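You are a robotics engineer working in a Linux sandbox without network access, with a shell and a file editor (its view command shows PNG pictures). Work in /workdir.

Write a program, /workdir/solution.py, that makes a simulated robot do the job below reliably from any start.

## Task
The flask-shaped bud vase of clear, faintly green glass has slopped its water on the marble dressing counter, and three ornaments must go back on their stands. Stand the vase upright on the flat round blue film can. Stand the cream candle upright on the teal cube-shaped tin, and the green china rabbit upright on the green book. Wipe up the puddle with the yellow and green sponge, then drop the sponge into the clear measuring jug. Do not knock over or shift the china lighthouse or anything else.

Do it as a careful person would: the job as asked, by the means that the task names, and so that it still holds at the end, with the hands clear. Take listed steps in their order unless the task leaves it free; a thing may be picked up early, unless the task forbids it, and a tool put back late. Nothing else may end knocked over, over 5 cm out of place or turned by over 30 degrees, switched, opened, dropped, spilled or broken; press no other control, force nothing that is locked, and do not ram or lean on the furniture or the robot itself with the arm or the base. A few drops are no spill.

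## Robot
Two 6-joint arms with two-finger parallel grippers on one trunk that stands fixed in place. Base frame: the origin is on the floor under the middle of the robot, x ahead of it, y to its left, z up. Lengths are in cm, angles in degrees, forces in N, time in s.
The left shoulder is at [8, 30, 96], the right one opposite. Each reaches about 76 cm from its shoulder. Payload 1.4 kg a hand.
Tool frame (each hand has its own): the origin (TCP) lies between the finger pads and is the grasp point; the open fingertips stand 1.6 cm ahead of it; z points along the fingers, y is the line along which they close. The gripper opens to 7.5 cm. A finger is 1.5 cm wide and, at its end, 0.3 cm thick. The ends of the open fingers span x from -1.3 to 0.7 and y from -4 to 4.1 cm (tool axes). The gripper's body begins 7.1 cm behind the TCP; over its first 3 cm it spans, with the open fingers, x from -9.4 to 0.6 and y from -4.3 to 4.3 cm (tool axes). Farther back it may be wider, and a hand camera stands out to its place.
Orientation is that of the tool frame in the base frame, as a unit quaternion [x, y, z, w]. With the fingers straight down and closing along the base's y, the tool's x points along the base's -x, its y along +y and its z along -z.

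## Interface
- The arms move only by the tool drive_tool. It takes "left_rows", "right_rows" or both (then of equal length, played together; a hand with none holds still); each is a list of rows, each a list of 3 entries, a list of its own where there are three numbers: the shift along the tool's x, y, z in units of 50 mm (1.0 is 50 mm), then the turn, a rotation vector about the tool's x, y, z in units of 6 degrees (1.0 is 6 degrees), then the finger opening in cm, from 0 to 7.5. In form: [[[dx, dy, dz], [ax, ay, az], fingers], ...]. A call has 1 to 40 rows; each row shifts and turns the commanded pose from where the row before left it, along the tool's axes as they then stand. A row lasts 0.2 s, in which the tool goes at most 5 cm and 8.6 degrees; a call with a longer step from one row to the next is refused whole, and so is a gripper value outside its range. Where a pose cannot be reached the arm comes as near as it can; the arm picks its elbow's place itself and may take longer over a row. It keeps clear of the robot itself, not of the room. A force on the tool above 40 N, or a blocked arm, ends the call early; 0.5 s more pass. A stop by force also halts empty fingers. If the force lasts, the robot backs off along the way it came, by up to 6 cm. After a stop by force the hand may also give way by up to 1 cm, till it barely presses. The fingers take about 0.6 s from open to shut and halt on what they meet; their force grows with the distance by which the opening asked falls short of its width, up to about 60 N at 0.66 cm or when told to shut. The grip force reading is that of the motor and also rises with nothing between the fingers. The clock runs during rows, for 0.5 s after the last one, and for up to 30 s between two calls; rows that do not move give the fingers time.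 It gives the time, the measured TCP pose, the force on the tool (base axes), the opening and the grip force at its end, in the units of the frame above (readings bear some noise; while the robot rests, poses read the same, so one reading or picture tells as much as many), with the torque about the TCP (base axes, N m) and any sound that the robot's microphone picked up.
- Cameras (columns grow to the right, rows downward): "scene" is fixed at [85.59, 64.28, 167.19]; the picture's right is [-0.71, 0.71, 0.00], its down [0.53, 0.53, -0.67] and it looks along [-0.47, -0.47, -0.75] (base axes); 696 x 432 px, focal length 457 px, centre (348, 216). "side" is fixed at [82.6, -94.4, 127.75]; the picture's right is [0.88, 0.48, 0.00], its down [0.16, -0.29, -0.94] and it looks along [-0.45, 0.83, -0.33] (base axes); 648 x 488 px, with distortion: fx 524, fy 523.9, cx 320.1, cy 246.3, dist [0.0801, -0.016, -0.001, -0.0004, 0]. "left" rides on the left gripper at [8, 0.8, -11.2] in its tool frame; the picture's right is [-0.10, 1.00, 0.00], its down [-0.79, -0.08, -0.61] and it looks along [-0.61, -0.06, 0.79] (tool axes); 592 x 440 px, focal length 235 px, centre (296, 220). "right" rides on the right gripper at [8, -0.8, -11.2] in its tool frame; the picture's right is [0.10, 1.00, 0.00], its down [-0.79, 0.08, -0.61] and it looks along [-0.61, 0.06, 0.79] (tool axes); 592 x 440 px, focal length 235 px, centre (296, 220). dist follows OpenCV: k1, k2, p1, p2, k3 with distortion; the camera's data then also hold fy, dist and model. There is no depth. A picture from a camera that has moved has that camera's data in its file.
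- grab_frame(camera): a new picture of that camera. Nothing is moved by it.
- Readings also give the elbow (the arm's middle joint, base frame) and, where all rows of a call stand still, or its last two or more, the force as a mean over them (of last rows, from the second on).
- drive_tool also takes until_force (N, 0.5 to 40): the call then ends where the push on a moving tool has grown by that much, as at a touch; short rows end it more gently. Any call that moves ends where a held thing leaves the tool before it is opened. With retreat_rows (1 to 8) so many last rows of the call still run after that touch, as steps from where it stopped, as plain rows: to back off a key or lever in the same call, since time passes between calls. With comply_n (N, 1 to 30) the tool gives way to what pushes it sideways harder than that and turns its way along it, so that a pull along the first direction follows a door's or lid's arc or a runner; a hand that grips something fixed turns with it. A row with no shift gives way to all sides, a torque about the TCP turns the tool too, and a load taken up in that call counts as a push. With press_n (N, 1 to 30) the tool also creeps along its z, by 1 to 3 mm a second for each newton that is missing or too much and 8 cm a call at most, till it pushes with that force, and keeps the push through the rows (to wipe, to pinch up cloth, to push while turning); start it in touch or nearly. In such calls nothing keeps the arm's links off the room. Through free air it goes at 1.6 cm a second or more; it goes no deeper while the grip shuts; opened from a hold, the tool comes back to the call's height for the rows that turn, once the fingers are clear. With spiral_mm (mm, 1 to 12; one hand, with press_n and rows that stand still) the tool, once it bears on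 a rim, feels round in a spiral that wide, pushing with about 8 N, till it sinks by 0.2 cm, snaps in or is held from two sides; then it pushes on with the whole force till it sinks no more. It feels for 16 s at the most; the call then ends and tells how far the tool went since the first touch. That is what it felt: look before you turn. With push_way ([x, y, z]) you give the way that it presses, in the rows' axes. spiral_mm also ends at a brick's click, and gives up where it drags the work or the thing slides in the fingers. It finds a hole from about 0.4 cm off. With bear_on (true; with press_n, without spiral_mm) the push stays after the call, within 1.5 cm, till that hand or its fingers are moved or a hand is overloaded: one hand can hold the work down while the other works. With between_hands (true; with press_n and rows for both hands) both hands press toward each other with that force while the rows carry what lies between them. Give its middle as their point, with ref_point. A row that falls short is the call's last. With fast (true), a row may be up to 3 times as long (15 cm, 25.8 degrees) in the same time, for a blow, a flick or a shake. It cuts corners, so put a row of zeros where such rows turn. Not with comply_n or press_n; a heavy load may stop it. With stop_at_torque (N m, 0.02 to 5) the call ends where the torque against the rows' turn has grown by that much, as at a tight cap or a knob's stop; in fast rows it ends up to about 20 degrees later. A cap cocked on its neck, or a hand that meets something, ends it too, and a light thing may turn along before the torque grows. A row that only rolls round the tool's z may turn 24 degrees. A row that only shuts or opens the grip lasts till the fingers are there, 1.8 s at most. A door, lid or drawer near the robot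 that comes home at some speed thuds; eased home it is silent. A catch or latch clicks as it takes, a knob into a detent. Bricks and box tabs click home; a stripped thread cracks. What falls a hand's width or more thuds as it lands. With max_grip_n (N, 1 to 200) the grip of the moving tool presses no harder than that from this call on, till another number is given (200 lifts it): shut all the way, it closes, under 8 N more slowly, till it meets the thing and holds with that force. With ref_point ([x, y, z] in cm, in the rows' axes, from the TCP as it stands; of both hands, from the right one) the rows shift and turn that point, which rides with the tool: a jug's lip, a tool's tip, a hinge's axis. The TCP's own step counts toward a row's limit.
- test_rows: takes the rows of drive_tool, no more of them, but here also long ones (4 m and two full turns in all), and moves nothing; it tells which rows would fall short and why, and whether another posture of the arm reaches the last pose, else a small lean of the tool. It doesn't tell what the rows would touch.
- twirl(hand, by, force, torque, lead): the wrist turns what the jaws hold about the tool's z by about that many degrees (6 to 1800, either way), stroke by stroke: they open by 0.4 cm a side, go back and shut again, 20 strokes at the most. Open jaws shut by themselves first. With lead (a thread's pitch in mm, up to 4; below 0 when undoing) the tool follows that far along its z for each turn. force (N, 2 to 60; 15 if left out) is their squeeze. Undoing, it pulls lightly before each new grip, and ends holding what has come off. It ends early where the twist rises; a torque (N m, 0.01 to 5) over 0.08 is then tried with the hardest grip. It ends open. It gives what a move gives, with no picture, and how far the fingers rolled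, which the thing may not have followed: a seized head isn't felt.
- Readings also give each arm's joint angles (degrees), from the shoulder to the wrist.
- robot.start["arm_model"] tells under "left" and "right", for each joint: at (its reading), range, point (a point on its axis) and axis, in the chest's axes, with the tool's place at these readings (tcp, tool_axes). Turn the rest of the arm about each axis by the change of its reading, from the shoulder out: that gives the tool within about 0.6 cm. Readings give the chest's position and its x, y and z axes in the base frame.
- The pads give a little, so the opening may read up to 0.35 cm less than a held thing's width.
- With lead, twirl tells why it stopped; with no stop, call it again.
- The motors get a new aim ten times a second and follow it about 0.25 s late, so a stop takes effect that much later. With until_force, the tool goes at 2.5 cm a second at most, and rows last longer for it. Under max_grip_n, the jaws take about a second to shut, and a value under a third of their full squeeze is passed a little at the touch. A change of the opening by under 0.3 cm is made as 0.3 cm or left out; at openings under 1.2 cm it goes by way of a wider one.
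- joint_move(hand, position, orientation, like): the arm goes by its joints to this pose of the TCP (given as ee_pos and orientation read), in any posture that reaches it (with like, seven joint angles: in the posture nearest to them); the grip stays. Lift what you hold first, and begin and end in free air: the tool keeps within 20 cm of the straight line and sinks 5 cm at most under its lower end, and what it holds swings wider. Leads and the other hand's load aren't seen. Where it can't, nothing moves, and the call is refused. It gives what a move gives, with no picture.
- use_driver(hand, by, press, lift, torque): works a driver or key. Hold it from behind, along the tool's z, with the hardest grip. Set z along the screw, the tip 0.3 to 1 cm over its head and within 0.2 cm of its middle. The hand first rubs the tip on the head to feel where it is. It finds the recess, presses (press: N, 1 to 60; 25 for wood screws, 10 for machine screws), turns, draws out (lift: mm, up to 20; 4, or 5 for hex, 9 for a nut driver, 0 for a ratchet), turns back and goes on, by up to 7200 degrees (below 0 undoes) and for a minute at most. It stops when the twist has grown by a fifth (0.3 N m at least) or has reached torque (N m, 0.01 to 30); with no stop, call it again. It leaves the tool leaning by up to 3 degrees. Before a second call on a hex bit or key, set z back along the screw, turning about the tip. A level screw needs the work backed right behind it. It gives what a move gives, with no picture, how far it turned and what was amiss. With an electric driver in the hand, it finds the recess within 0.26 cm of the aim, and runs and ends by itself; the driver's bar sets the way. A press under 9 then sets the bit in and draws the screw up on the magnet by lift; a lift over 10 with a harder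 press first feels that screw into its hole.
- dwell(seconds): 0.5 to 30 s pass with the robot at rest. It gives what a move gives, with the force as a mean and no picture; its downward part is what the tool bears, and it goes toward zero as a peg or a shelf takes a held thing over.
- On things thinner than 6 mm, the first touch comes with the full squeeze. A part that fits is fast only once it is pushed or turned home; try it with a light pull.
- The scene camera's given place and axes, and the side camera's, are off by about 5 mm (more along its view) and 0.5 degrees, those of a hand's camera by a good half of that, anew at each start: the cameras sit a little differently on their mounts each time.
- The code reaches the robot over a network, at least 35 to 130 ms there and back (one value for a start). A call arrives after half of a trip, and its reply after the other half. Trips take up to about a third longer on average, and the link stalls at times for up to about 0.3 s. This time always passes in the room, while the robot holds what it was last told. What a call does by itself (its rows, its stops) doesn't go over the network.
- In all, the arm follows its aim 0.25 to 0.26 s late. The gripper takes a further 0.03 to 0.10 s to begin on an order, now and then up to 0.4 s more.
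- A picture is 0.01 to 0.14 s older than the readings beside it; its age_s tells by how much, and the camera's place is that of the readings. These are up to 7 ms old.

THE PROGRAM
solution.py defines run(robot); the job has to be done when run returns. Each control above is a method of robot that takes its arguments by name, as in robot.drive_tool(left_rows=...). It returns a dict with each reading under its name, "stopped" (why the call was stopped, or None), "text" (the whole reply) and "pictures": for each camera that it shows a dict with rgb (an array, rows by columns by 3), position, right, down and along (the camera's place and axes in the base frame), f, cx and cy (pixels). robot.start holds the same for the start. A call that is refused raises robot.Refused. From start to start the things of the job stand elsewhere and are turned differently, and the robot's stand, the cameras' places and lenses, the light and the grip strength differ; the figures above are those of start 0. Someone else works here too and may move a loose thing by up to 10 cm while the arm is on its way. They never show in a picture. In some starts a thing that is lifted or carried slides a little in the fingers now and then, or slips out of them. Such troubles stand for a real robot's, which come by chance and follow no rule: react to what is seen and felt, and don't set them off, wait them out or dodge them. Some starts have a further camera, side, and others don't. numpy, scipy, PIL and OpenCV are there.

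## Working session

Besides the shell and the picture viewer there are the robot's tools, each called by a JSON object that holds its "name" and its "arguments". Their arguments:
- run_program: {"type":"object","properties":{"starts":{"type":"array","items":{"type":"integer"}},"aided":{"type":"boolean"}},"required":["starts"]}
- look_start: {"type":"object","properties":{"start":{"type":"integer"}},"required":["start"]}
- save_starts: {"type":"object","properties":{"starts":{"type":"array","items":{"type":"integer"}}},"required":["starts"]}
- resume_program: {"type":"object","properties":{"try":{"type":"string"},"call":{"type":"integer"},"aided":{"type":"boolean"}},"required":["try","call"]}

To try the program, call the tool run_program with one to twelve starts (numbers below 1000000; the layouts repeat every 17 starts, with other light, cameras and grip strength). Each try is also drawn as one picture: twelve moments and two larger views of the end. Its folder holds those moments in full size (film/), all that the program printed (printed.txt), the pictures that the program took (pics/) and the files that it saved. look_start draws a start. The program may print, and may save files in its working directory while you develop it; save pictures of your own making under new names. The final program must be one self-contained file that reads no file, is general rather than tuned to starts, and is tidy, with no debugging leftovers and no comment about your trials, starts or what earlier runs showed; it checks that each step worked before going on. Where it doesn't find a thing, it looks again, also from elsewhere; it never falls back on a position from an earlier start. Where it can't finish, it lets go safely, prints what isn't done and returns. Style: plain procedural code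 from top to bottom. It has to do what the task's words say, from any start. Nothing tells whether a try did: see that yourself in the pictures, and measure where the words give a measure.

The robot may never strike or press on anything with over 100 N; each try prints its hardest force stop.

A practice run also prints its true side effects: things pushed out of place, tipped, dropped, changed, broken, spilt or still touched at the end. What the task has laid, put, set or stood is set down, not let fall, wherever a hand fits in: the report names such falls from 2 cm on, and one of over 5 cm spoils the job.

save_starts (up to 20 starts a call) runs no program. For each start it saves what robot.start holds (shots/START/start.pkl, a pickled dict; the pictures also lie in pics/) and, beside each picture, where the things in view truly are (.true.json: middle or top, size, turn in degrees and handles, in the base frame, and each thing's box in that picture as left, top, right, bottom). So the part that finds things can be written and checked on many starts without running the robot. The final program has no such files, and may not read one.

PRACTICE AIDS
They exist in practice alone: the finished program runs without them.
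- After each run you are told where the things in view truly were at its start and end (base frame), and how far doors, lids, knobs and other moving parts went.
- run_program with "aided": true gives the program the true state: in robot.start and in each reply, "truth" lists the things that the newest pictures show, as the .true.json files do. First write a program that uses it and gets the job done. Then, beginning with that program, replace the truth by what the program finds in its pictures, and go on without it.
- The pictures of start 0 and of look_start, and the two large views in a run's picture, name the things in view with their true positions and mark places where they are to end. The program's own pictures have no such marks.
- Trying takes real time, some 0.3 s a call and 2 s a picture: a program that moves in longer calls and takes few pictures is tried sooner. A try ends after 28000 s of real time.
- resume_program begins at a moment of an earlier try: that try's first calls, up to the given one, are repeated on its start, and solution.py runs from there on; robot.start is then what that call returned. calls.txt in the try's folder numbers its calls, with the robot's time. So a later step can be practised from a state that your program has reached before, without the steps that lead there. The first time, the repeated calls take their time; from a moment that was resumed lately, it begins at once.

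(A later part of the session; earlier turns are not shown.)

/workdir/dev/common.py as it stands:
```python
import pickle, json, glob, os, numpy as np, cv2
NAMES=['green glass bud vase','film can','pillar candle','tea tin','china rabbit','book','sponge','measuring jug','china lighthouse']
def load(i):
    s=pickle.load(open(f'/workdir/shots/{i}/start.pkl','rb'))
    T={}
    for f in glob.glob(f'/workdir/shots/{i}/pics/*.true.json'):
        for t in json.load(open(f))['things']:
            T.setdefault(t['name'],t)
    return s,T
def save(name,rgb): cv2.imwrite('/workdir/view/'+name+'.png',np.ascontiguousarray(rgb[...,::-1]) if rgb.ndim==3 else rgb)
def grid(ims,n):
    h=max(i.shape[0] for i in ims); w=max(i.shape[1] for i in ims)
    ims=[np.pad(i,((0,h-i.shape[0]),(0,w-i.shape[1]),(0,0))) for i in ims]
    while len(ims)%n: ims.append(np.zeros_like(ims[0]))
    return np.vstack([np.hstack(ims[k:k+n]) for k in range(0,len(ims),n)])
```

View /workdir/view/a.png

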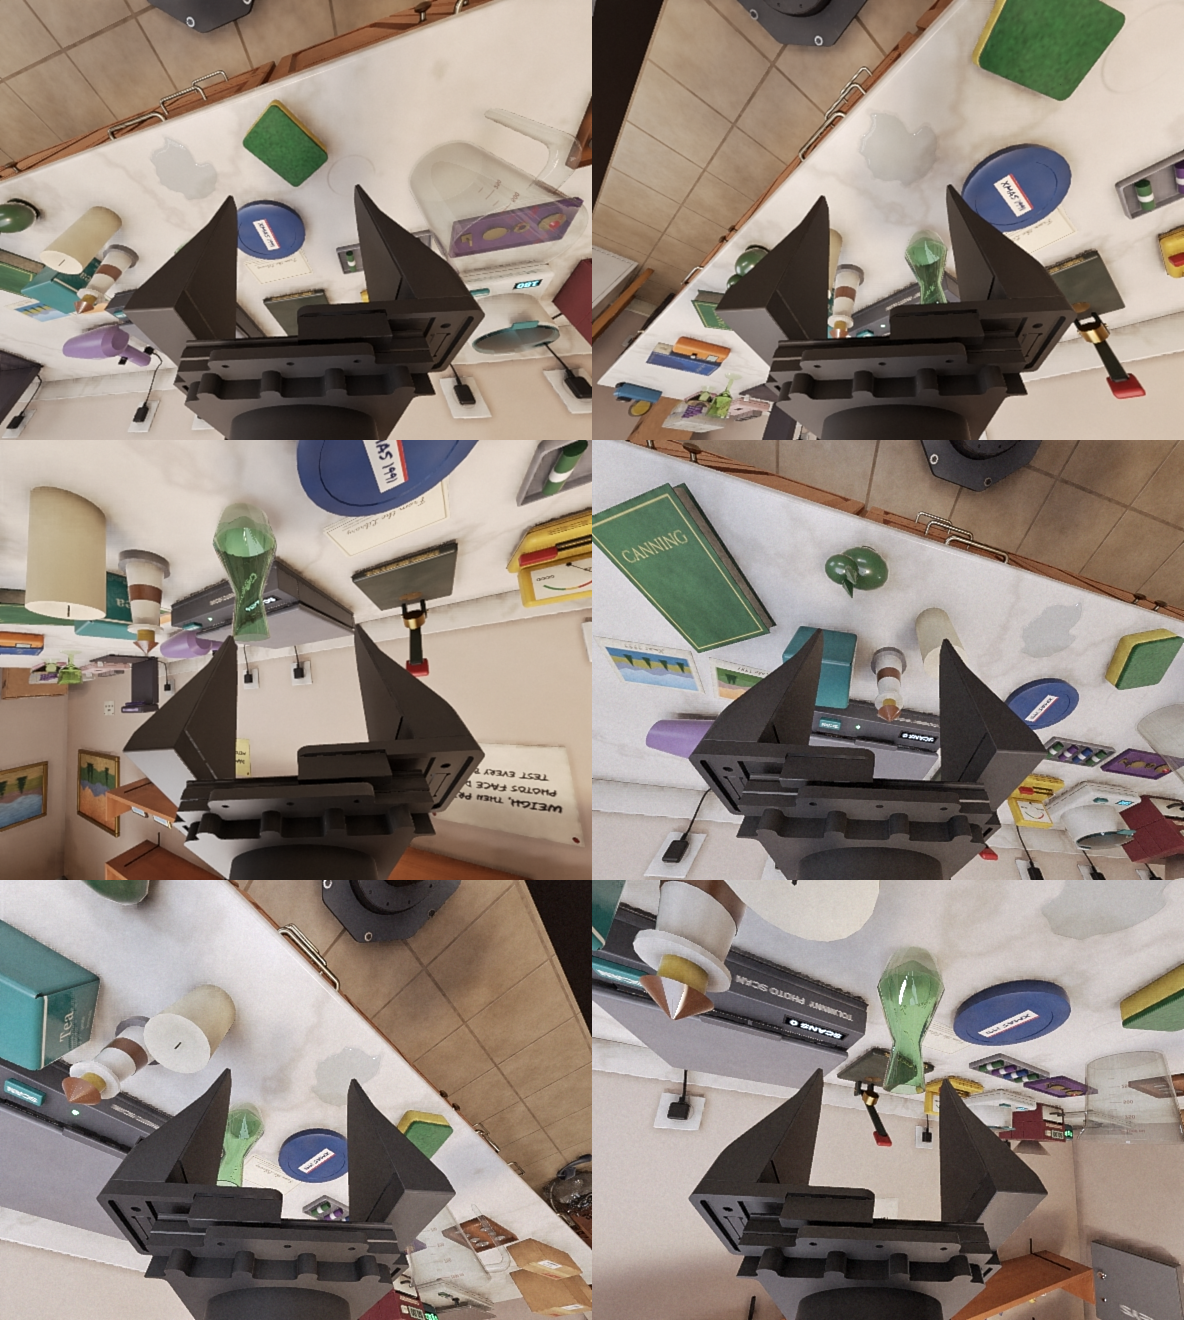

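```bash
cd /workdir; cat > dev/kin.py <<'E'
import numpy as np, pickle, time, os, cv2
from scipy.spatial.transform import Rotation as Rot
SIDE={'left':1,'right':-1}
def pose(r,h): return np.array(r[h+'_ee_pos'],float), Rot.from_quat(r[h+'_orientation']).as_matrix()
def frame(yaw,tilt,roll=0):
    return Rot.from_euler('ZYZ',[yaw,180-tilt,roll],degrees=True).as_matrix()
def ik(h,p,R):
    s=SIDE[h]; x,z=R[:,0],R[:,2]
    W=p-16.61*z-4.43*x-[6,30*s,96]
    phi=np.arctan2(W[1],W[0]); e=np.array([np.cos(phi),np.sin(phi),0]); n=np.array([-e[1],e[0],0])
    pitch=np.arctan2(z@e,z[2])%(2*np.pi); side=np.arcsin(np.clip(z@n,-1,1))
    r=np.hypot(W[0],W[1])-2-7.41*np.sin(pitch); u=W[2]-7.41*np.cos(pitch)
    d=np.hypot(r,u); L1,L2=26.4,25.22
    if d>=L1+L2: return None
    bend=np.arccos((d*d-L1*L1-L2*L2)/(2*L1*L2))
    q2=np.arctan2(r,u)-np.arctan2(L2*np.sin(bend),L1+L2*np.cos(bend))
    q4=bend+np.radians(13.75)
    x0=e*np.cos(pitch)-np.array([0,0,1])*np.sin(pitch)
    roll=np.arctan2(np.cross(x0,x)@z,x0@x)
    return np.degrees([-s*phi,q2,0,q4,pitch-q2-q4,np.pi/2+s*side,-s*roll])
def ok(h,p,R):
    q=ik(h,np.array(p,float),R)
    return q is not None and q[3]>30 and abs(q[4])<84 and abs(q[6])<112 and 10<q[5]<170
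def rows(p0,R0,p1,R1,g,step=3.,turn=6.):
    rv=Rot.from_matrix(R0.T@R1).as_rotvec()
    n=int(max(1,np.ceil(np.linalg.norm(p1-p0)/step),np.ceil(np.degrees(np.linalg.norm(rv))/turn)))
    out=[]
    for k in range(n):
        R=R0@Rot.from_rotvec(rv*k/n).as_matrix()
        out.append([(R.T@(p1-p0)/n/5).tolist(),(np.degrees(rv)/n/6).tolist(),g])
    return out
E
cd dev; python -c "
from kin import *
L=pickle.load(open('/workdir/runs/003_start0/log.pkl','rb'))
for r in L[::3]:
  if 'time' in r:
    for h in SIDE: print((ik(h,*pose(r,h))-r[h+'_joint angles']).round(1),end=' ')
    print()
for t in (-30,-15,0,10,20,30,40,50,60,75,90):
  print(t,[(z,[ (min(v),max(v)) for v in [[x-6 for x in range(10,90) if ok('left',[x,30,z],frame(0,t))]] if v]) for z in (84,90,96,102,108,115,122)])
"
```

```text
[ 0.   0.1  0.  -0.1 -0.1 -0.   0. ] [-0.1  0.1  0.  -0.1 -0.1 -0.1 -0.1] 
[ 0.   0.1  0.  -0.1 -0.  -0.   0. ] [ 0.   0.2  0.  -0.2  0.  -0.1  0. ] 
[-0.1  0.1  0.  -0.1  0.1  0.  -0.1] [-0.1  0.   0.  -0.  -0.  -0.1 -0.1] 
[-0.   0.1  0.  -0.   0.  -0.  -0. ] [ 0.1  0.1  0.  -0.1  0.   0.   0. ] 
[-0.   0.1  0.  -0.1 -0.  -0.  -0.1] [ 0.   0.1  0.  -0.1  0.  -0.   0.1] 
[-0.1  0.1  0.  -0.1 -0.  -0.  -0.1] [-0.   0.   0.  -0.1  0.1 -0.  -0.1] 
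-30 [(84, [(4, 30)]), (90, [(4, 23)]), (96, []), (102, []), (108, []), (115, []), (122, [])]
-15 [(84, [(4, 39)]), (90, [(4, 34)]), (96, [(9, 24)]), (102, []), (108, []), (115, []), (122, [])]
0 [(84, [(4, 47)]), (90, [(4, 44)]), (96, [(7, 39)]), (102, []), (108, []), (115, []), (122, [])]
10 [(84, [(4, 51)]), (90, [(4, 49)]), (96, [(6, 46)]), (102, [(13, 39)]), (108, []), (115, []), (122, [])]
20 [(84, [(4, 55)]), (90, [(4, 53)]), (96, [(6, 51)]), (102, [(10, 47)]), (108, [(19, 38)]), (115, []), (122, [])]
30 [(84, [(5, 60)]), (90, [(5, 58)]), (96, [(5, 55)]), (102, [(8, 52)]), (108, [(13, 47)]), (115, []), (122, [])]
40 [(84, [(8, 64)]), (90, [(8, 62)]), (96, [(8, 60)]), (102, [(8, 57)]), (108, [(9, 52)]), (115, [(16, 45)]), (122, [])]
50 [(84, [(10, 68)]), (90, [(10, 67)]), (96, [(10, 65)]), (102, [(10, 62)]), (108, [(10, 58)]), (115, [(11, 51)]), (122, [(19, 42)])]
60 [(84, [(13, 71)]), (90, [(13, 70)]), (96, [(13, 69)]), (102, [(13, 66)]), (108, [(13, 63)]), (115, [(13, 57)]), (122, [(13, 49)])]
75 [(84, [(38, 75)]), (90, [(15, 74)]), (96, [(15, 74)]), (102, [(15, 72)]), (108, [(15, 69)]), (115, [(15, 65)]), (122, [(15, 59)])]
90 [(84, [(56, 76)]), (90, [(49, 77)]), (96, [(17, 76)]), (102, [(17, 76)]), (108, [(17, 74)]), (115, [(17, 71)]), (122, [(17, 67)])]
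```

```bash
cd /workdir; cat dev/kin.py > solution.py; cat >> solution.py <<'E'
def run(robot):
    S={'r':robot.start}; log=[robot.start]
    def go(**T):
        RR={h:rows(*pose(S['r'],h),np.array(t[0],float),t[1],7.5) for h,t in T.items()}
        for h,t in T.items():
            if not ok(h,*t): print('not ok',h,t[0])
        n=max(map(len,RR.values()))
        r=robot.drive_tool(**{h+'_rows':v+[[[0,0,0],[0,0,0],7.5]]*(n-len(v)) for h,v in RR.items()}); S['r']=r
        for h,t in T.items():
            q,Q=pose(r,h)
            print(h,t[0],'err',(q-t[0]).round(2),np.degrees(Rot.from_matrix(Q@t[1].T).as_rotvec()).round(1),r[h+'_contact_force'],r['stopped'],r['time'])
    def pic(c):
        try: r=robot.grab_frame(camera=c)
        except robot.Refused as e: print(e); return
        r.update({k:v for k,v in S['r'].items() if k not in r}); log.append(r)
    go(**{h:(pose(S['r'],h)[0]+[-2,0,9],frame(0,0)) for h in SIDE})
    go(**{h:([30,32*s,106],frame(0,20)) for h,s in SIDE.items()})
    pic('left');pic('right')
    go(**{h:([15,55*s,108],frame(70*s,30)) for h,s in SIDE.items()})
    pic('scene');pic('side')
    for t in (([42,48,106],frame(25,25)),([46,30,108],frame(0,30))):
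        go(**{h:(np.array(t[0])*[1,s,1],t[1] if s>0 else np.diag([1,-1,1])@t[1]@np.diag([1,-1,1])) for h,s in SIDE.items()})
        pic('left');pic('right')
    for h,s in SIDE.items():
        go(**{h:([44,14*s,105],frame(-20*s,22))}); pic(h)
        go(**{h:([44,0*s,103],frame(-38*s,25))}); pic(h)
        go(**{h:([52,4*s,104],frame(-30*s,42))}); pic(h)
        go(**{h:([46,30*s,108],frame(0,30))})
    go(left=([30,14,108],frame(-90,55)),right=([34,-14,105],frame(0,20))); pic('left')
    go(right=([34,-14,105],frame(0,20,90))); pic('left')
    pickle.dump(log,open('log.pkl','wb'))
E
```

```text
(no output)
```

{"name": "run_program", "arguments": {"starts": [0], "aided": true}}

```text
start 0: the program ran to its end; ended at 33 s after 31 calls; force stops 0; side effects: sponge was laid on the spill, not wiped over it; picture: runs/004_start0/film.png
truly, at the start (base frame, cm): green glass bud vase middle [55.5, -2.7, 87.5], turned 150.0 degrees; film can middle [55.0, 12.0, 82.0], turned 0.0 degrees; pillar candle middle [44.4, -14.3, 86.0], turned -180.0 degrees; tea tin middle [53.9, -28.8, 85.0], turned -175.0 degrees; china rabbit middle [38.6, -26.2, 86.0], turned -32.0 degrees; book middle [46.7, -47.0, 82.3], turned 122.0 degrees; sponge middle [40.9, 20.4, 82.7]; measuring jug middle [50.8, 41.3, 88.3], turned 162.0 degrees; china lighthouse middle [53.1, -18.7, 87.3], turned 111.0 degrees; photo scanner scan key middle [65.0, -26.0, 86.4], slid to -0.0 (shut 0.0, open 0.4); penny coin middle [48.0, 59.0, 81.5], turned -78.0 degrees; penlight battery middle [67.0, 28.8, 82.1], turned 0.0 degrees; penlight battery middle [67.0, 32.8, 82.1], turned 0.0 degrees; mounted photo middle [65.5, -41.0, 81.1], turned -93.0 degrees; battery tray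 middle [67.0, 31.0, 81.6], turned -90.0 degrees; penlight battery middle [67.0, 24.8, 82.1], turned 0.0 degrees
truly, at the end (base frame, cm): green glass bud vase middle [55.5, -2.7, 87.5], turned 150.0 degrees; film can middle [55.0, 12.0, 82.0], turned 0.0 degrees; pillar candle middle [44.4, -14.3, 86.0], turned -180.0 degrees; tea tin middle [53.9, -28.8, 85.0], turned -175.0 degrees; china rabbit middle [38.6, -26.2, 86.0], turned -32.0 degrees; book middle [46.7, -47.0, 82.3], turned 122.0 degrees; sponge middle [40.9, 20.4, 82.7]; measuring jug middle [50.8, 41.3, 88.3], turned 162.0 degrees; china lighthouse middle [53.1, -18.7, 87.3], turned 111.0 degrees; photo scanner scan key middle [65.0, -26.0, 86.4], slid to -0.0 (shut 0.0, open 0.4); photo scanner lamp carriage middle [70.0, -17.0, 84.5], slid to 0.0 (shut 0.0, open 23.0); keepsakes top drawer middle [54.8, -7.5, 66.6], slid to 0.0 (shut 0.0, open 36.0)
truly, parts that move: photo scanner scan key slides from 0 (shut) to 4 (open) mm: -0 at the start, -0 to -0 on the way, -0 at the end; moisture meter power key slides from 0 (shut) to 4 (open) mm: -0 at the start, -0 to -0 on the way, -0 at the end; photo scanner lamp carriage slides from 0 (shut) to 230 (open) mm: 0 at the start, 0 to 0 on the way, 0 at the end; keepsakes top drawer slides from 0 (shut) to 360 (open) mm: 0 at the start, 0 to 0 on the way, 0 at the end
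left [28.5  29.78 97.51] err [ 0.04  0.06 -0.39] [-0.5  0.6 -0.3] [-1.0, -0.9, -2.0] None 1.4
right [ 28.73 -30.    97.45] err [ 0.01  0.04 -0.26] [0.3 0.6 0. ] [1.9, -0.9, -0.9] None 1.4
left [30, 32, 106] err [-0.06 -0.17  0.09] [ 0.6 -0.2  0.5] [-1.7, -2.1, -4.1] None 2.7
right [30, -32, 106] err [-0.08 -0.07 -0.03] [-0.7  0.1 -0.1] [4.8, 1.0, 3.3] None 2.7
left [15, 55, 108] err [ 0.01 -0.29 -0.06] [-0.5 -0.1 -0.9] [-0.1, -3.1, -1.9] None 5.8
right [15, -55, 108] err [-0.15  0.42 -0.05] [ 0.9 -0.4  0.3] [-0.5, 2.6, -4.4] None 5.8
left [ 42  48 106] err [-0.05  0.96  0.45] [ 0.5 -0.6  1.3] [-3.3, -1.3, -2.2] None 8.6
right [ 42 -48 106] err [ 0.03 -0.75  0.23] [-0.9 -0.5 -1.1] [-6.6, 3.8, -5.4] None 8.6
left [ 46  30 108] err [-0.18 -0.34 -0.11] [-0.3  0.6 -0.7] [1.5, 0.9, 1.6] None 10.6
right [ 46 -30 108] err [-0.41  0.3  -0.07] [0.2 0.7 0.9] [0.3, 0.4, -0.1] None 10.6
left [44, 14, 105] err [0.02 0.16 0.23] [-0.  -0.6  0.2] [-5.2, 3.1, -4.4] None 12.4
left [44, 0, 103] err [ 0.07  0.09 -0.06] [0.1 0.1 0.6] [-8.5, 6.8, -5.4] None 14.0
left [52, 4, 104] err [ 0.04 -0.39 -0.75] [ 0.4  0.9 -0.5] [3.6, -2.6, 2.8] None 15.4
left [46, 30, 108] err [ 0.34  0.08 -0.35] [-0.3 -0.1 -0.3] [-5.0, -1.3, -5.5] None 18.2
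right [44, -14, 105] err [ 0.19 -0.09  0.27] [ 0.3 -0.4 -0. ] [-6.0, -2.8, -5.1] None 20.0
right [44, 0, 103] err [ 0.08 -0.04  0.02] [ 0.  -0.4 -0.4] [-2.9, -2.1, -1.1] None 21.6
right [52, -4, 104] err [-0.06  0.14 -1.09] [-0.9  1.2  0.3] [9.4, 6.4, 4.9] None 23.0
right [46, -30, 108] err [ 0.28 -0.12 -0.32] [ 0.4  0.2 -0. ] [0.7, 1.0, -1.8] None 25.6
left [30, 14, 108] err [0.01 0.17 0.5 ] [ 0.3 -1.   0.5] [2.4, 1.8, 2.6] None 29.3
right [34, -14, 105] err [-0.09  0.3   0.53] [ 0.5 -0.7  0.4] [1.0, 0.5, 0.9] None 29.3
not ok right [34, -14, 105]
right [34, -14, 105] err [ 0.06 -0.38  0.06] [-0.5  0.2 -0.5] [4.7, 2.8, 3.4] None 33.2
```

```bash
cd /workdir/dev; cat >> common.py <<'E'
def runpics(d):
    L=pickle.load(open(d+'/log.pkl','rb')); out=[]
    for r in L:
        for c,p in r['pictures'].items(): out.append((c,p,r))
    T={}
    for r in L:
        for t in r.get('truth',[]): T.setdefault(t['name'],t)
    return out,T
def up(im,k): return cv2.resize(im,None,fx=k,fy=k,interpolation=cv2.INTER_CUBIC)
E
python -c "
from common import *
P,T=runpics('/workdir/runs/004_start0')
print([c for c,p,r in P])
save('a',grid([P[i][1]['rgb'] for i in (-2,-1,8,9,10,11)],2))
"
```

```text
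['scene', 'right', 'left', 'side', 'left', 'right', 'scene', 'side', 'left', 'right', 'left', 'right', 'left', 'left', 'left', 'right', 'right', 'right', 'left', 'left']
```

View /workdir/view/a.png

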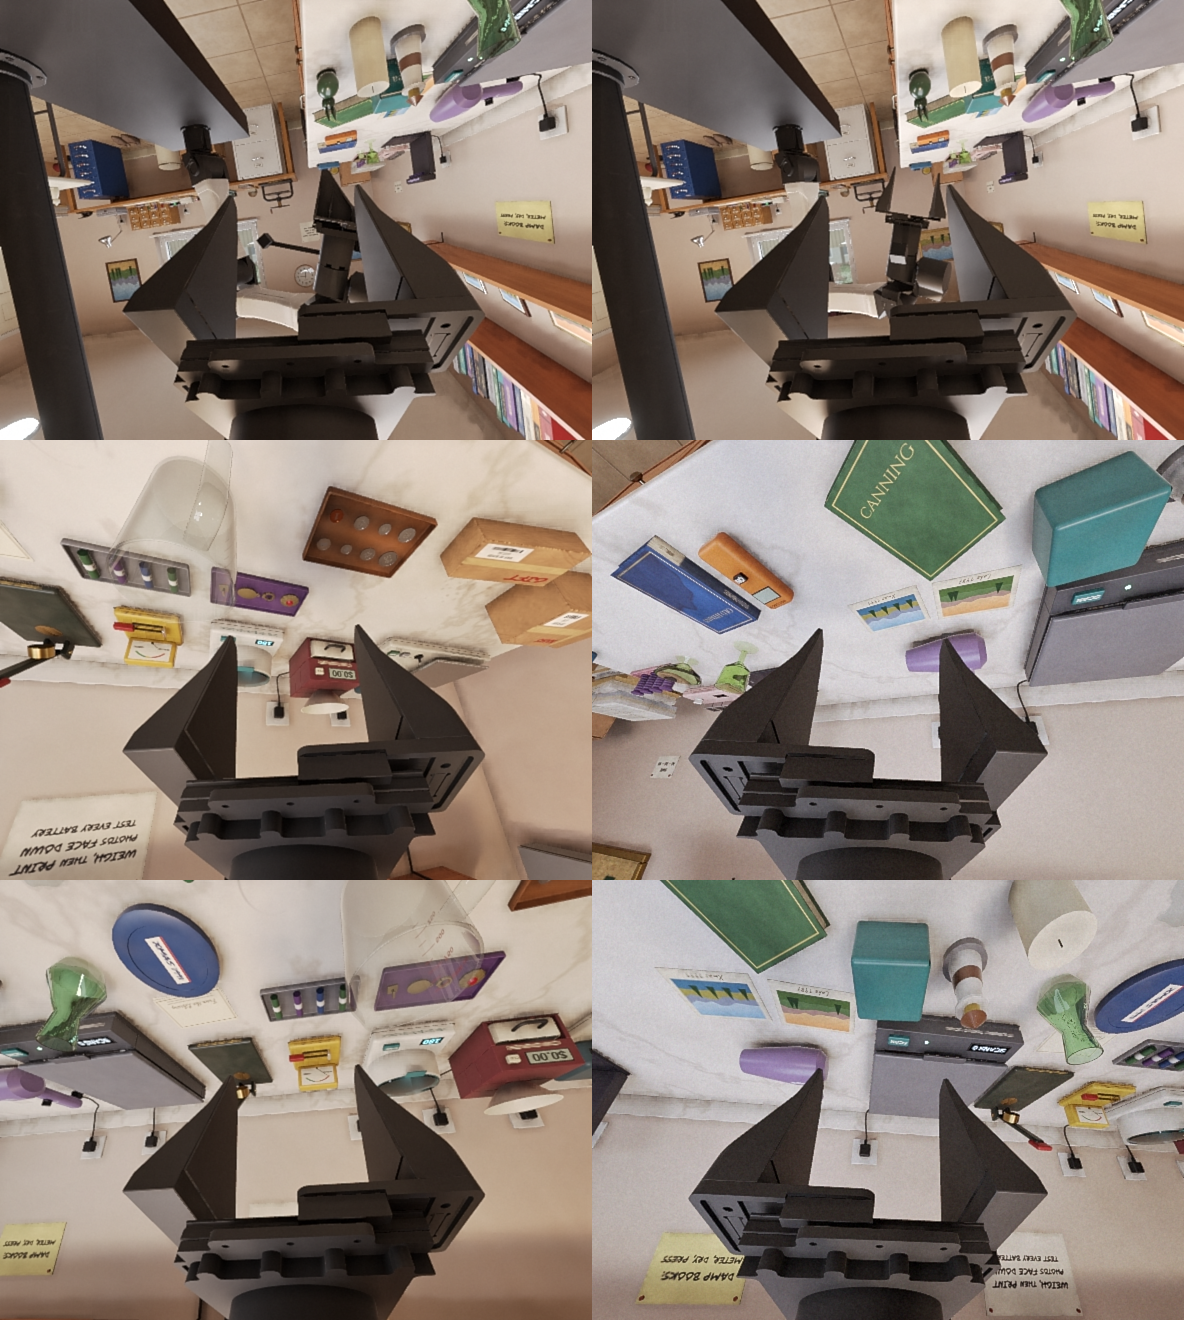

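```bash
cd /workdir/dev; cat > geo.py <<'E'
import numpy as np, cv2
def project(cam,P):
    d=np.asarray(P,float)-cam['position']
    z=np.maximum(d@cam['along'],1e-3); x=d@cam['right']/z; y=d@cam['down']/z
    if 'dist' in cam:
        k1,k2,p1,p2,k3=cam['dist']; r2=np.minimum(x*x+y*y,1.5); g=1+r2*(k1+r2*(k2+r2*k3))
        x,y=x*g+2*p1*x*y+p2*(r2+2*x*x),y*g+p1*(r2+2*y*y)+2*p2*x*y
    return np.stack([cam['cx']+cam['f']*x,cam['cy']+cam.get('fy',cam['f'])*y],-1)
E
python -c "
from common import *; from geo import *; from kin import *
P,T=runpics('/workdir/runs/004_start0')
ims=[]
for i in (-2,-1):
    c,p,r=P[i]; t,R=pose(r,'right'); k=5
    im=up((255*(p['rgb']/255.)**.6).astype(np.uint8),k)
    for x in range(-12,11,2):
      for z in range(-24,3,2):
        q=[x,0,z] if i==-2 else [0,x,z]
        u=project(p,t+R@q)*k
        cv2.circle(im,tuple(u.astype(int)),2,(255,0,0) if x and z else (0,255,0),-1)
    ims.append(im[150*k:340*k,235*k:375*k])
save('a',np.hstack(ims))
"
```

```text
(no output)
```

View /workdir/view/a.png

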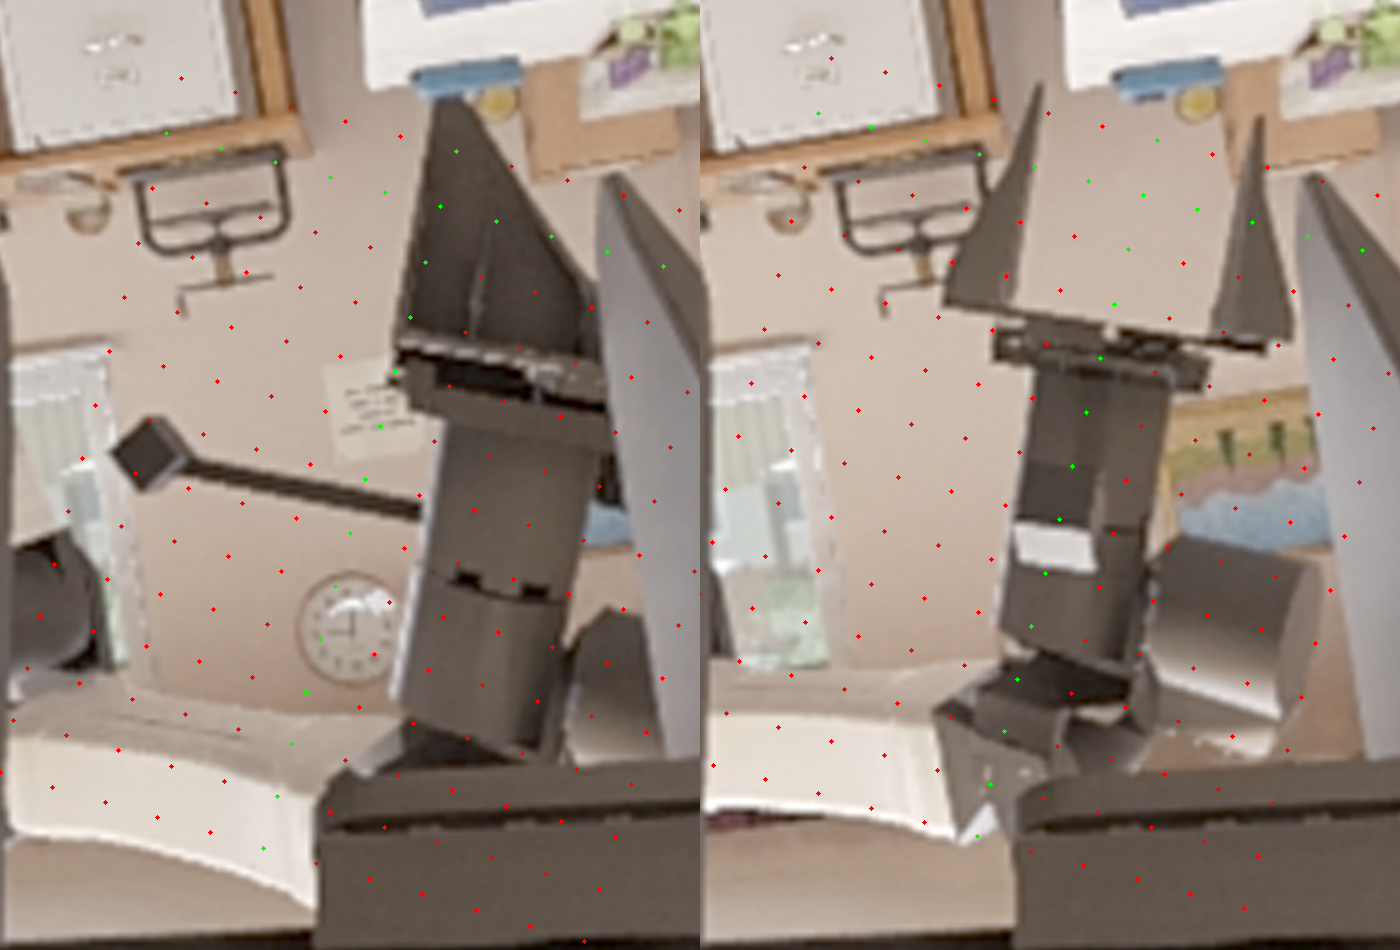

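```bash
cd /workdir; cat dev/kin.py > solution.py; cat >> solution.py <<'E'
def run(robot):
    S={'r':robot.start}; log=[robot.start]
    T={t['name']:np.array(t['centre']) for t in robot.start['truth']}
    def go(**T):
        RR={h:rows(*pose(S['r'],h),np.array(t[0],float),t[1],7.5,4,8) for h,t in T.items()}
        n=max(map(len,RR.values()))
        r=robot.drive_tool(**{h+'_rows':v+[[[0,0,0],[0,0,0],7.5]]*(n-len(v)) for h,v in RR.items()}); S['r']=r
        if r['stopped']: print(r['stopped'])
    def pic(c):
        try: r=robot.grab_frame(camera=c)
        except robot.Refused as e: print(e); return
        r.update({k:v for k,v in S['r'].items() if k not in r}); log.append(r)
        for t in r['truth']: T[t['name']]=np.array(t['centre'])
    def over(h,name,z,back,dyaw=0):
        c=T[name]; yaw=np.degrees(np.arctan2(c[1]-30*SIDE[h],c[0]-6))+dyaw
        p=np.array([c[0]-back*np.cos(np.radians(yaw)),c[1]-back*np.sin(np.radians(yaw)),z])
        for t in range(0,56,4):
            if ok(h,p,frame(yaw,t)):
                go(**{h:(p,frame(yaw,t))}); pic(h); return
    go(**{h:(pose(S['r'],h)[0]+[-2,0,9],frame(0,0)) for h in SIDE})
    go(**{h:([33,24*s,108],frame(-10*s,20)) for h,s in SIDE.items()})
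    pic('left');pic('right')
    go(**{h:([15,55*s,108],frame(70*s,30)) for h,s in SIDE.items()})
    pic('scene');pic('side')
    go(**{h:([33,42*s,106],frame(15*s,18)) for h,s in SIDE.items()})
    pic('left');pic('right')
    over('left','measuring jug',104,2)
    over('left','sponge',100,0)
    over('left','film can',102,5)
    over('left','green glass bud vase',102,4)
    go(left=([36,12,101],frame(-30,5))); pic('left'); pic('scene')
    go(left=([30,35,106],frame(0,18)))
    over('right','book',100,2)
    over('right','china rabbit',99,1)
    over('right','tea tin',102,4)
    over('right','pillar candle',101,2)
    over('right','green glass bud vase',102,4)
    pickle.dump(log,open('log.pkl','wb'))
E
```

```text
(no output)
```

{"name": "run_program", "arguments": {"starts": [1,2,3,7,10,15], "aided": true}}

```text
start 1: the program ran to its end; ended at 27 s after 32 calls; force stops 0; side effects: sponge was laid on the spill, not wiped over it; picture: runs/005_start1/film.png
truly, at the start (base frame, cm): green glass bud vase middle [62.8, 2.9, 87.5], turned 178.0 degrees; film can middle [64.0, 22.4, 82.0], turned -86.0 degrees; pillar candle middle [47.4, -9.1, 86.0], turned -34.0 degrees; tea tin middle [62.4, -24.4, 85.0], turned -19.0 degrees; china rabbit middle [50.5, -22.8, 86.0], turned 142.0 degrees; book middle [52.7, -42.3, 82.3], turned 152.0 degrees; sponge middle [49.0, 28.6, 82.7]; measuring jug middle [56.4, 49.3, 88.3], turned 32.0 degrees; china lighthouse middle [59.3, -11.1, 87.3], turned 136.0 degrees; photo scanner scan key middle [75.0, -21.0, 86.4], slid to -0.0 (shut 0.0, open 0.4); mounted photo middle [75.5, -36.0, 81.1], turned -93.0 degrees; penlight battery middle [77.0, 29.8, 82.1], turned 0.0 degrees; penlight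 battery middle [77.0, 33.8, 82.1], turned 0.0 degrees; battery tray middle [77.0, 36.0, 81.6], turned -90.0 degrees; penlight battery middle [77.0, 37.8, 82.1], turned 0.0 degrees; penny coin middle [58.0, 64.0, 81.5], turned -78.0 degrees
truly, at the end (base frame, cm): green glass bud vase middle [62.8, 2.9, 87.5], turned 178.0 degrees; film can middle [64.0, 22.4, 82.0], turned -86.0 degrees; pillar candle middle [47.4, -9.1, 86.0], turned -34.0 degrees; tea tin middle [62.4, -24.4, 85.0], turned -19.0 degrees; china rabbit middle [56.7, -17.3, 86.0], turned 141.0 degrees; book middle [52.7, -42.3, 82.3], turned 152.0 degrees; sponge middle [49.0, 28.6, 82.7]; measuring jug middle [56.4, 49.3, 88.3], turned 32.0 degrees; china lighthouse middle [59.3, -11.1, 87.3], turned 136.0 degrees; photo scanner lamp carriage middle [80.0, -12.0, 84.5], slid to 0.0 (shut 0.0, open 23.0); certificate card middle [76.0, 15.0, 81.2], turned -86.0 degrees; certificate card middle [76.0, 15.0, 81.1], turned -90.0 degrees; photo scanner scan key middle [75.0, -21.0, 86.4], slid to -0.0 (shut 0.0, open 0.4); keepsakes top drawer middle [64.8, -2.5, 66.6], slid to 0.0 (shut 0.0, open 36.0); photo scanner middle [90.0, -12.0, 83.5], turned -90.0 degrees; photo scanner lid middle [92.4, -12.0, 87.0], turned to -0.0 degrees (shut 0.0, open 100.0)
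truly, parts that move: photo scanner scan key slides from 0 (shut) to 4 (open) mm: -0 at the start, -0 to -0 on the way, -0 at the end; moisture meter power key slides from 0 (shut) to 4 (open) mm: -0 at the start, -0 to -0 on the way, -0 at the end; photo scanner lamp carriage slides from 0 (shut) to 230 (open) mm: 0 at the start, 0 to 0 on the way, 0 at the end; keepsakes top drawer slides from 0 (shut) to 360 (open) mm: 0 at the start, 0 to 0 on the way, 0 at the end; packing top drawer slides from 0 (shut) to 360 (open) mm: 0 at the start, 0 to 0 on the way, 0 at the end; photo scanner lid turns from 0 (shut) to 100 (open) degrees: -0 at the start, -0 to -0 on the way, -0 at the end

start 2: the program ran to its end; ended at 27 s after 32 calls; force stops 0; side effects: sponge was laid on the spill, not wiped over it; picture: runs/005_start2/film.png
truly, at the start (base frame, cm): green glass bud vase middle [50.5, -9.3, 87.5], turned 105.0 degrees; film can middle [65.0, 12.0, 82.0], turned 0.0 degrees; pillar candle middle [48.7, -21.7, 86.0], turned -167.0 degrees; tea tin middle [60.6, -28.0, 85.0], turned 149.0 degrees; china rabbit middle [46.6, -30.7, 86.0], turned -160.0 degrees; book middle [52.6, -55.3, 82.3], turned 151.0 degrees; sponge middle [53.3, 25.1, 82.7]; measuring jug middle [55.3, 44.1, 88.3], turned -9.0 degrees; china lighthouse middle [60.5, -6.2, 87.3], turned -174.0 degrees; penny coin middle [58.0, 59.0, 81.5], turned -78.0 degrees; photo scanner scan key middle [75.0, -26.0, 86.4], slid to -0.0 (shut 0.0, open 0.4); nickel coin middle [62.6, 59.2, 81.5], turned 8.0 degrees; penlight battery middle [77.0, 28.8, 82.1], turned 0.0 degrees; penlight battery middle [77.0, 32.8, 82.1], turned 0.0 degrees; battery tray middle [77.0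, 31.0, 81.6], turned -90.0 degrees; nickel coin middle [57.8, 62.9, 81.5], turned -112.0 degrees
truly, at the end (base frame, cm): green glass bud vase middle [50.5, -9.3, 87.5], turned 105.0 degrees; film can middle [65.0, 12.0, 82.0], turned 0.0 degrees; pillar candle middle [48.7, -21.7, 86.0], turned -167.0 degrees; tea tin middle [60.6, -28.0, 85.0], turned 149.0 degrees; china rabbit middle [46.6, -30.7, 86.0], turned -160.0 degrees; book middle [52.6, -55.3, 82.3], turned 151.0 degrees; sponge middle [53.3, 25.1, 82.7]; measuring jug middle [55.3, 44.1, 88.3], turned -9.0 degrees; china lighthouse middle [60.5, -6.2, 87.3], turned -174.0 degrees; photo scanner scan key middle [75.0, -26.0, 86.4], slid to -0.0 (shut 0.0, open 0.4); photo scanner lamp carriage middle [80.0, -17.0, 84.5], slid to 0.0 (shut 0.0, open 23.0); keepsakes top drawer middle [64.8, -7.5, 66.6], slid to 0.0 (shut 0.0, open 36.0); certificate card middle [76.0, 10.0, 81.2], turned -86.0 degrees; certificate card middle [76.0, 10.0, 81.1], turned -90.0 degrees
truly, parts that move: photo scanner scan key slides from 0 (shut) to 4 (open) mm: -0 at the start, -0 to -0 on the way, -0 at the end; photo scanner lamp carriage slides from 0 (shut) to 230 (open) mm: 0 at the start, 0 to 0 on the way, 0 at the end; keepsakes top drawer slides from 0 (shut) to 360 (open) mm: 0 at the start, 0 to 0 on the way, 0 at the end; moisture meter power key slides from 0 (shut) to 4 (open) mm: -0 at the start, -0 to -0 on the way, -0 at the end; packing top drawer slides from 0 (shut) to 360 (open) mm: 0 at the start, 0 to 0 on the way, 0 at the end; photo scanner lid turns from 0 (shut) to 100 (open) degrees: -0 at the start, -0 to -0 on the way, -0 at the end

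start 3: the program ran to its end; ended at 26 s after 32 calls; force stops 0; side effects: sponge was laid on the spill, not wiped over it; picture: runs/005_start3/film.png
truly, at the start (base frame, cm): green glass bud vase middle [48.6, -2.3, 87.5], turned -137.0 degrees; film can middle [60.0, 17.0, 82.0], turned 0.0 degrees; pillar candle middle [46.8, -14.8, 86.0], turned -149.0 degrees; tea tin middle [56.6, -25.5, 85.0], turned -112.0 degrees; china rabbit middle [44.8, -31.6, 86.0], turned -173.0 degrees; book middle [50.3, -52.8, 82.3], turned 118.0 degrees; sponge middle [41.9, 26.2, 82.7]; measuring jug middle [52.1, 41.3, 88.3], turned -7.0 degrees; china lighthouse middle [62.1, -3.7, 87.3], turned -39.0 degrees; photo scanner scan key middle [70.0, -21.0, 86.4], slid to -0.0 (shut 0.0, open 0.4); mounted photo middle [70.5, -36.0, 81.1], turned -93.0 degrees; mounted photo middle [70.0, -52.0, 81.1], turned -87.0 degrees; keepsakes top drawer middle [59.8, -2.5, 66.6], slid to 0.0 (shut 0.0, open 36.0); penny coin middle [53.0, 64.0, 81.5], turned -78.0 degrees; moisture meter power key middle [51.8, -70.2, 84.2], slid to -0.0 (shut 0.0, open 0.4); penlight battery middle [72.0, 29.8, 82.1], turned 0.0 degrees
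truly, at the end (base frame, cm): green glass bud vase middle [48.6, -2.3, 87.5], turned -137.0 degrees; film can middle [60.0, 17.0, 82.0], turned 0.0 degrees; pillar candle middle [46.8, -14.8, 86.0], turned -149.0 degrees; tea tin middle [56.6, -25.5, 85.0], turned -112.0 degrees; china rabbit middle [44.8, -31.6, 86.0], turned -173.0 degrees; book middle [50.3, -52.8, 82.3], turned 118.0 degrees; sponge middle [41.9, 26.2, 82.7]; measuring jug middle [52.1, 41.3, 88.3], turned -7.0 degrees; china lighthouse middle [62.1, -3.7, 87.3], turned -39.0 degrees; photo scanner scan key middle [70.0, -21.0, 86.4], slid to -0.0 (shut 0.0, open 0.4); photo scanner lamp carriage middle [75.0, -12.0, 84.5], slid to 0.0 (shut 0.0, open 23.0); keepsakes top drawer middle [59.8, -2.5, 66.6], slid to 0.0 (shut 0.0, open 36.0); certificate card middle [71.0, 15.0, 81.2], turned -86.0 degrees; certificate card middle [71.0, 15.0, 81.1], turned -90.0 degrees
truly, parts that move: photo scanner scan key slides from 0 (shut) to 4 (open) mm: -0 at the start, -0 to -0 on the way, -0 at the end; keepsakes top drawer slides from 0 (shut) to 360 (open) mm: 0 at the start, 0 to 0 on the way, 0 at the end; moisture meter power key slides from 0 (shut) to 4 (open) mm: -0 at the start, -0 to -0 on the way, -0 at the end; photo scanner lamp carriage slides from 0 (shut) to 230 (open) mm: 0 at the start, 0 to 0 on the way, 0 at the end; packing top drawer slides from 0 (shut) to 360 (open) mm: 0 at the start, 0 to 0 on the way, 0 at the end; photo scanner lid turns from 0 (shut) to 100 (open) degrees: -0 at the start, -0 to -0 on the way, -0 at the end

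start 7: the program ran to its end; ended at 26 s after 32 calls; force stops 0; side effects: sponge was laid on the spill, not wiped over it; picture: runs/005_start7/film.png
truly, at the start (base frame, cm): green glass bud vase middle [54.4, -12.8, 87.5], turned 109.0 degrees; film can middle [53.9, 9.9, 82.0], turned 178.0 degrees; pillar candle middle [40.9, -9.8, 86.0], turned -97.0 degrees; tea tin middle [52.9, -30.4, 85.0], turned 170.0 degrees; china rabbit middle [40.2, -26.8, 86.0], turned -159.0 degrees; book middle [48.4, -49.6, 82.3], turned 48.0 degrees; sponge middle [41.6, 24.3, 82.7]; measuring jug middle [42.2, 48.4, 88.3], turned 144.0 degrees; china lighthouse middle [56.2, -3.2, 87.3], turned 168.0 degrees; penlight battery middle [67.0, 29.8, 82.1], turned 0.0 degrees; penlight battery middle [67.0, 33.8, 82.1], turned 0.0 degrees; battery tray middle [67.0, 36.0, 81.6], turned -90.0 degrees; penlight battery middle [67.0, 37.8, 82.1], turned 0.0 degrees; penlight battery middle [67.0, 41.8, 82.1], turned 0.0 degrees; certificate card middle [66.0, 15.0, 81.2], turned -86.0 degrees; photo scanner scan key middle [65.0, -21.0, 86.4], slid to -0.0 (shut 0.0, open 0.4)
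truly, at the end (base frame, cm): green glass bud vase middle [54.4, -12.8, 87.5], turned 109.0 degrees; film can middle [53.9, 9.9, 82.0], turned 178.0 degrees; pillar candle middle [40.9, -9.8, 86.0], turned -97.0 degrees; tea tin middle [52.9, -30.4, 85.0], turned 170.0 degrees; china rabbit middle [40.2, -26.8, 86.0], turned -159.0 degrees; book middle [48.4, -49.6, 82.3], turned 48.0 degrees; sponge middle [41.6, 24.3, 82.7]; measuring jug middle [44.8, 43.7, 88.3], turned 144.0 degrees; china lighthouse middle [56.2, -3.2, 87.3], turned 168.0 degrees; photo scanner scan key middle [65.0, -21.0, 86.4], slid to -0.0 (shut 0.0, open 0.4); photo scanner lamp carriage middle [70.0, -12.0, 84.5], slid to 0.0 (shut 0.0, open 23.0); photo scanner middle [80.0, -12.0, 83.5], turned -90.0 degrees; mounted photo middle [65.5, -36.0, 81.1], turned -93.0 degrees; photo scanner lid middle [82.4, -12.0, 87.0], turned to -0.0 degrees (shut 0.0, open 100.0); keepsakes top drawer middle [54.8, -2.5, 66.6], slid to 0.0 (shut 0.0, open 36.0); certificate card middle [66.0, 15.0, 81.2], turned -86.0 degrees
truly, parts that move: photo scanner scan key slides from 0 (shut) to 4 (open) mm: -0 at the start, -0 to -0 on the way, -0 at the end; moisture meter power key slides from 0 (shut) to 4 (open) mm: -0 at the start, -0 to -0 on the way, -0 at the end; photo scanner lamp carriage slides from 0 (shut) to 230 (open) mm: 0 at the start, 0 to 0 on the way, 0 at the end; photo scanner lid turns from 0 (shut) to 100 (open) degrees: -0 at the start, -0 to -0 on the way, -0 at the end; keepsakes top drawer slides from 0 (shut) to 360 (open) mm: 0 at the start, 0 to 0 on the way, 0 at the end; packing top drawer slides from 0 (shut) to 360 (open) mm: 0 at the start, 0 to 0 on the way, 0 at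 the end; hair dryer switch turns from 0 (shut) to 100 (open) degrees: 0 at the start, 0 to 0 on the way, 0 at the end

start 10: the program ran to its end; ended at 26 s after 30 calls; force stops 0; side effects: sponge was laid on the spill, not wiped over it; picture: runs/005_start10/film.png
truly, at the start (base frame, cm): green glass bud vase middle [65.2, -11.5, 87.5], turned 173.0 degrees; film can middle [65.0, 17.0, 82.0], turned 0.0 degrees; pillar candle middle [52.5, -4.1, 86.0], turned -54.0 degrees; tea tin middle [66.0, -23.0, 85.0], turned 0.0 degrees; china rabbit middle [56.0, -19.9, 86.0], turned 175.0 degrees; book middle [57.6, -42.4, 82.3], turned 23.0 degrees; sponge middle [50.0, 21.0, 82.7]; measuring jug middle [53.3, 38.5, 88.3], turned -110.0 degrees; china lighthouse middle [67.5, -0.2, 87.3], turned 92.0 degrees; photo scanner scan key middle [75.0, -21.0, 86.4], slid to -0.0 (shut 0.0, open 0.4); mounted photo middle [75.5, -36.0, 81.1], turned -93.0 degrees; mounted photo middle [75.0, -52.0, 81.1], turned -87.0 degrees; keepsakes top drawer middle [64.8, -2.5, 66.6], slid to 0.0 (shut 0.0, open 36.0); moisture meter power key middle [56.8, -70.2, 84.2], slid to -0.0 (shut 0.0, open 0.4); moisture meter middle [58.0, -70.0, 82.4], turned -82.0 degrees; penny coin middle [58.0, 64.0, 81.5], turned -78.0 degrees
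truly, at the end (base frame, cm): green glass bud vase middle [65.2, -11.5, 87.5], turned 173.0 degrees; film can middle [65.0, 17.0, 82.0], turned 0.0 degrees; pillar candle middle [52.5, -4.1, 86.0], turned -54.0 degrees; tea tin middle [66.0, -23.0, 85.0], turned 0.0 degrees; china rabbit middle [56.0, -19.9, 86.0], turned 175.0 degrees; book middle [57.6, -42.4, 82.3], turned 23.0 degrees; sponge middle [50.0, 21.0, 82.7]; measuring jug middle [53.3, 38.5, 88.3], turned -110.0 degrees; china lighthouse middle [67.5, -0.2, 87.3], turned 92.0 degrees; photo scanner scan key middle [75.0, -21.0, 86.4], slid to -0.0 (shut 0.0, open 0.4); photo scanner lamp carriage middle [80.0, -12.0, 84.5], slid to 0.0 (shut 0.0, open 23.0); photo scanner middle [90.0, -12.0, 83.5], turned -90.0 degrees; mounted photo middle [75.5, -36.0, 81.1], turned -93.0 degrees; photo scanner lid middle [92.4, -12.0, 87.0], turned to -0.0 degrees (shut 0.0, open 100.0); keepsakes top drawer middle [64.8, -2.5, 66.6], slid to 0.0 (shut 0.0, open 36.0); certificate card middle [76.0, 15.0, 81.2], turned -86.0 degrees
truly, parts that move: photo scanner scan key slides from 0 (shut) to 4 (open) mm: -0 at the start, -0 to -0 on the way, -0 at the end; keepsakes top drawer slides from 0 (shut) to 360 (open) mm: 0 at the start, 0 to 0 on the way, 0 at the end; moisture meter power key slides from 0 (shut) to 4 (open) mm: -0 at the start, -0 to -0 on the way, -0 at the end; packing top drawer slides from 0 (shut) to 360 (open) mm: 0 at the start, 0 to 0 on the way, 0 at the end; photo scanner lamp carriage slides from 0 (shut) to 230 (open) mm: 0 at the start, 0 to 0 on the way, 0 at the end; photo scanner lid turns from 0 (shut) to 100 (open) degrees: -0 at the start, -0 to -0 on the way, -0 at the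 end

start 15: the program ran to its end; ended at 28 s after 32 calls; force stops 0; side effects: sponge was laid on the spill, not wiped over it; picture: runs/005_start15/film.png
truly, at the start (base frame, cm): green glass bud vase middle [44.3, -3.3, 87.5], turned -96.0 degrees; film can middle [54.0, 15.1, 82.0], turned -91.0 degrees; pillar candle middle [43.2, -13.6, 86.0], turned -158.0 degrees; tea tin middle [52.6, -25.3, 85.0], turned -2.0 degrees; china rabbit middle [37.0, -24.5, 86.0], turned 154.0 degrees; book middle [42.4, -52.0, 82.3], turned -49.0 degrees; sponge middle [39.3, 25.7, 82.7]; measuring jug middle [48.0, 47.2, 88.3], turned 159.0 degrees; china lighthouse middle [54.4, -10.2, 87.3], turned 125.0 degrees; photo scanner scan key middle [65.0, -21.0, 86.4], slid to -0.0 (shut 0.0, open 0.4); mounted photo middle [65.5, -36.0, 81.1], turned -93.0 degrees; penlight battery middle [67.0, 29.8, 82.1], turned 0.0 degrees; penlight battery middle [67.0, 33.8, 82.1], turned 0.0 degrees; battery tray middle [67.0, 36.0, 81.6], turned -90.0 degrees; penlight battery middle [67.0, 37.8, 82.1], turned 0.0 degrees; penlight battery middle [67.0, 41.8, 82.1], turned 0.0 degrees
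truly, at the end (base frame, cm): green glass bud vase middle [44.3, -3.3, 87.5], turned -96.0 degrees; film can middle [54.0, 15.1, 82.0], turned -91.0 degrees; pillar candle middle [43.2, -13.6, 86.0], turned -158.0 degrees; tea tin middle [52.6, -25.3, 85.0], turned -2.0 degrees; china rabbit middle [37.0, -24.5, 86.0], turned 154.0 degrees; book middle [42.4, -52.0, 82.3], turned -49.0 degrees; sponge middle [39.3, 25.7, 82.7]; measuring jug middle [52.1, 52.0, 88.3], turned 157.0 degrees; china lighthouse middle [54.4, -10.2, 87.3], turned 125.0 degrees; photo scanner scan key middle [65.0, -21.0, 86.4], slid to -0.0 (shut 0.0, open 0.4); photo scanner lamp carriage middle [70.0, -12.0, 84.5], slid to 0.0 (shut 0.0, open 23.0); certificate card middle [66.0, 15.0, 81.2], turned -86.0 degrees; certificate card middle [66.0, 15.0, 81.1], turned -90.0 degrees; keepsakes top drawer middle [54.8, -2.5, 66.6], slid to 0.0 (shut 0.0, open 36.0); penny coin middle [48.0, 64.0, 81.5], turned -78.0 degrees; photo scanner middle [80.0, -12.0, 83.5], turned -90.0 degrees
truly, parts that move: photo scanner scan key slides from 0 (shut) to 4 (open) mm: -0 at the start, -0 to -0 on the way, -0 at the end; moisture meter power key slides from 0 (shut) to 4 (open) mm: -0 at the start, -0 to -0 on the way, -0 at the end; photo scanner lamp carriage slides from 0 (shut) to 230 (open) mm: 0 at the start, 0 to 0 on the way, 0 at the end; keepsakes top drawer slides from 0 (shut) to 360 (open) mm: 0 at the start, 0 to 0 on the way, 0 at the end; packing top drawer slides from 0 (shut) to 360 (open) mm: 0 at the start, 0 to 0 on the way, 0 at the end; photo scanner lid turns from 0 (shut) to 100 (open) degrees: -0 at the start, -0 to -0 on the way, -0 at the end
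```

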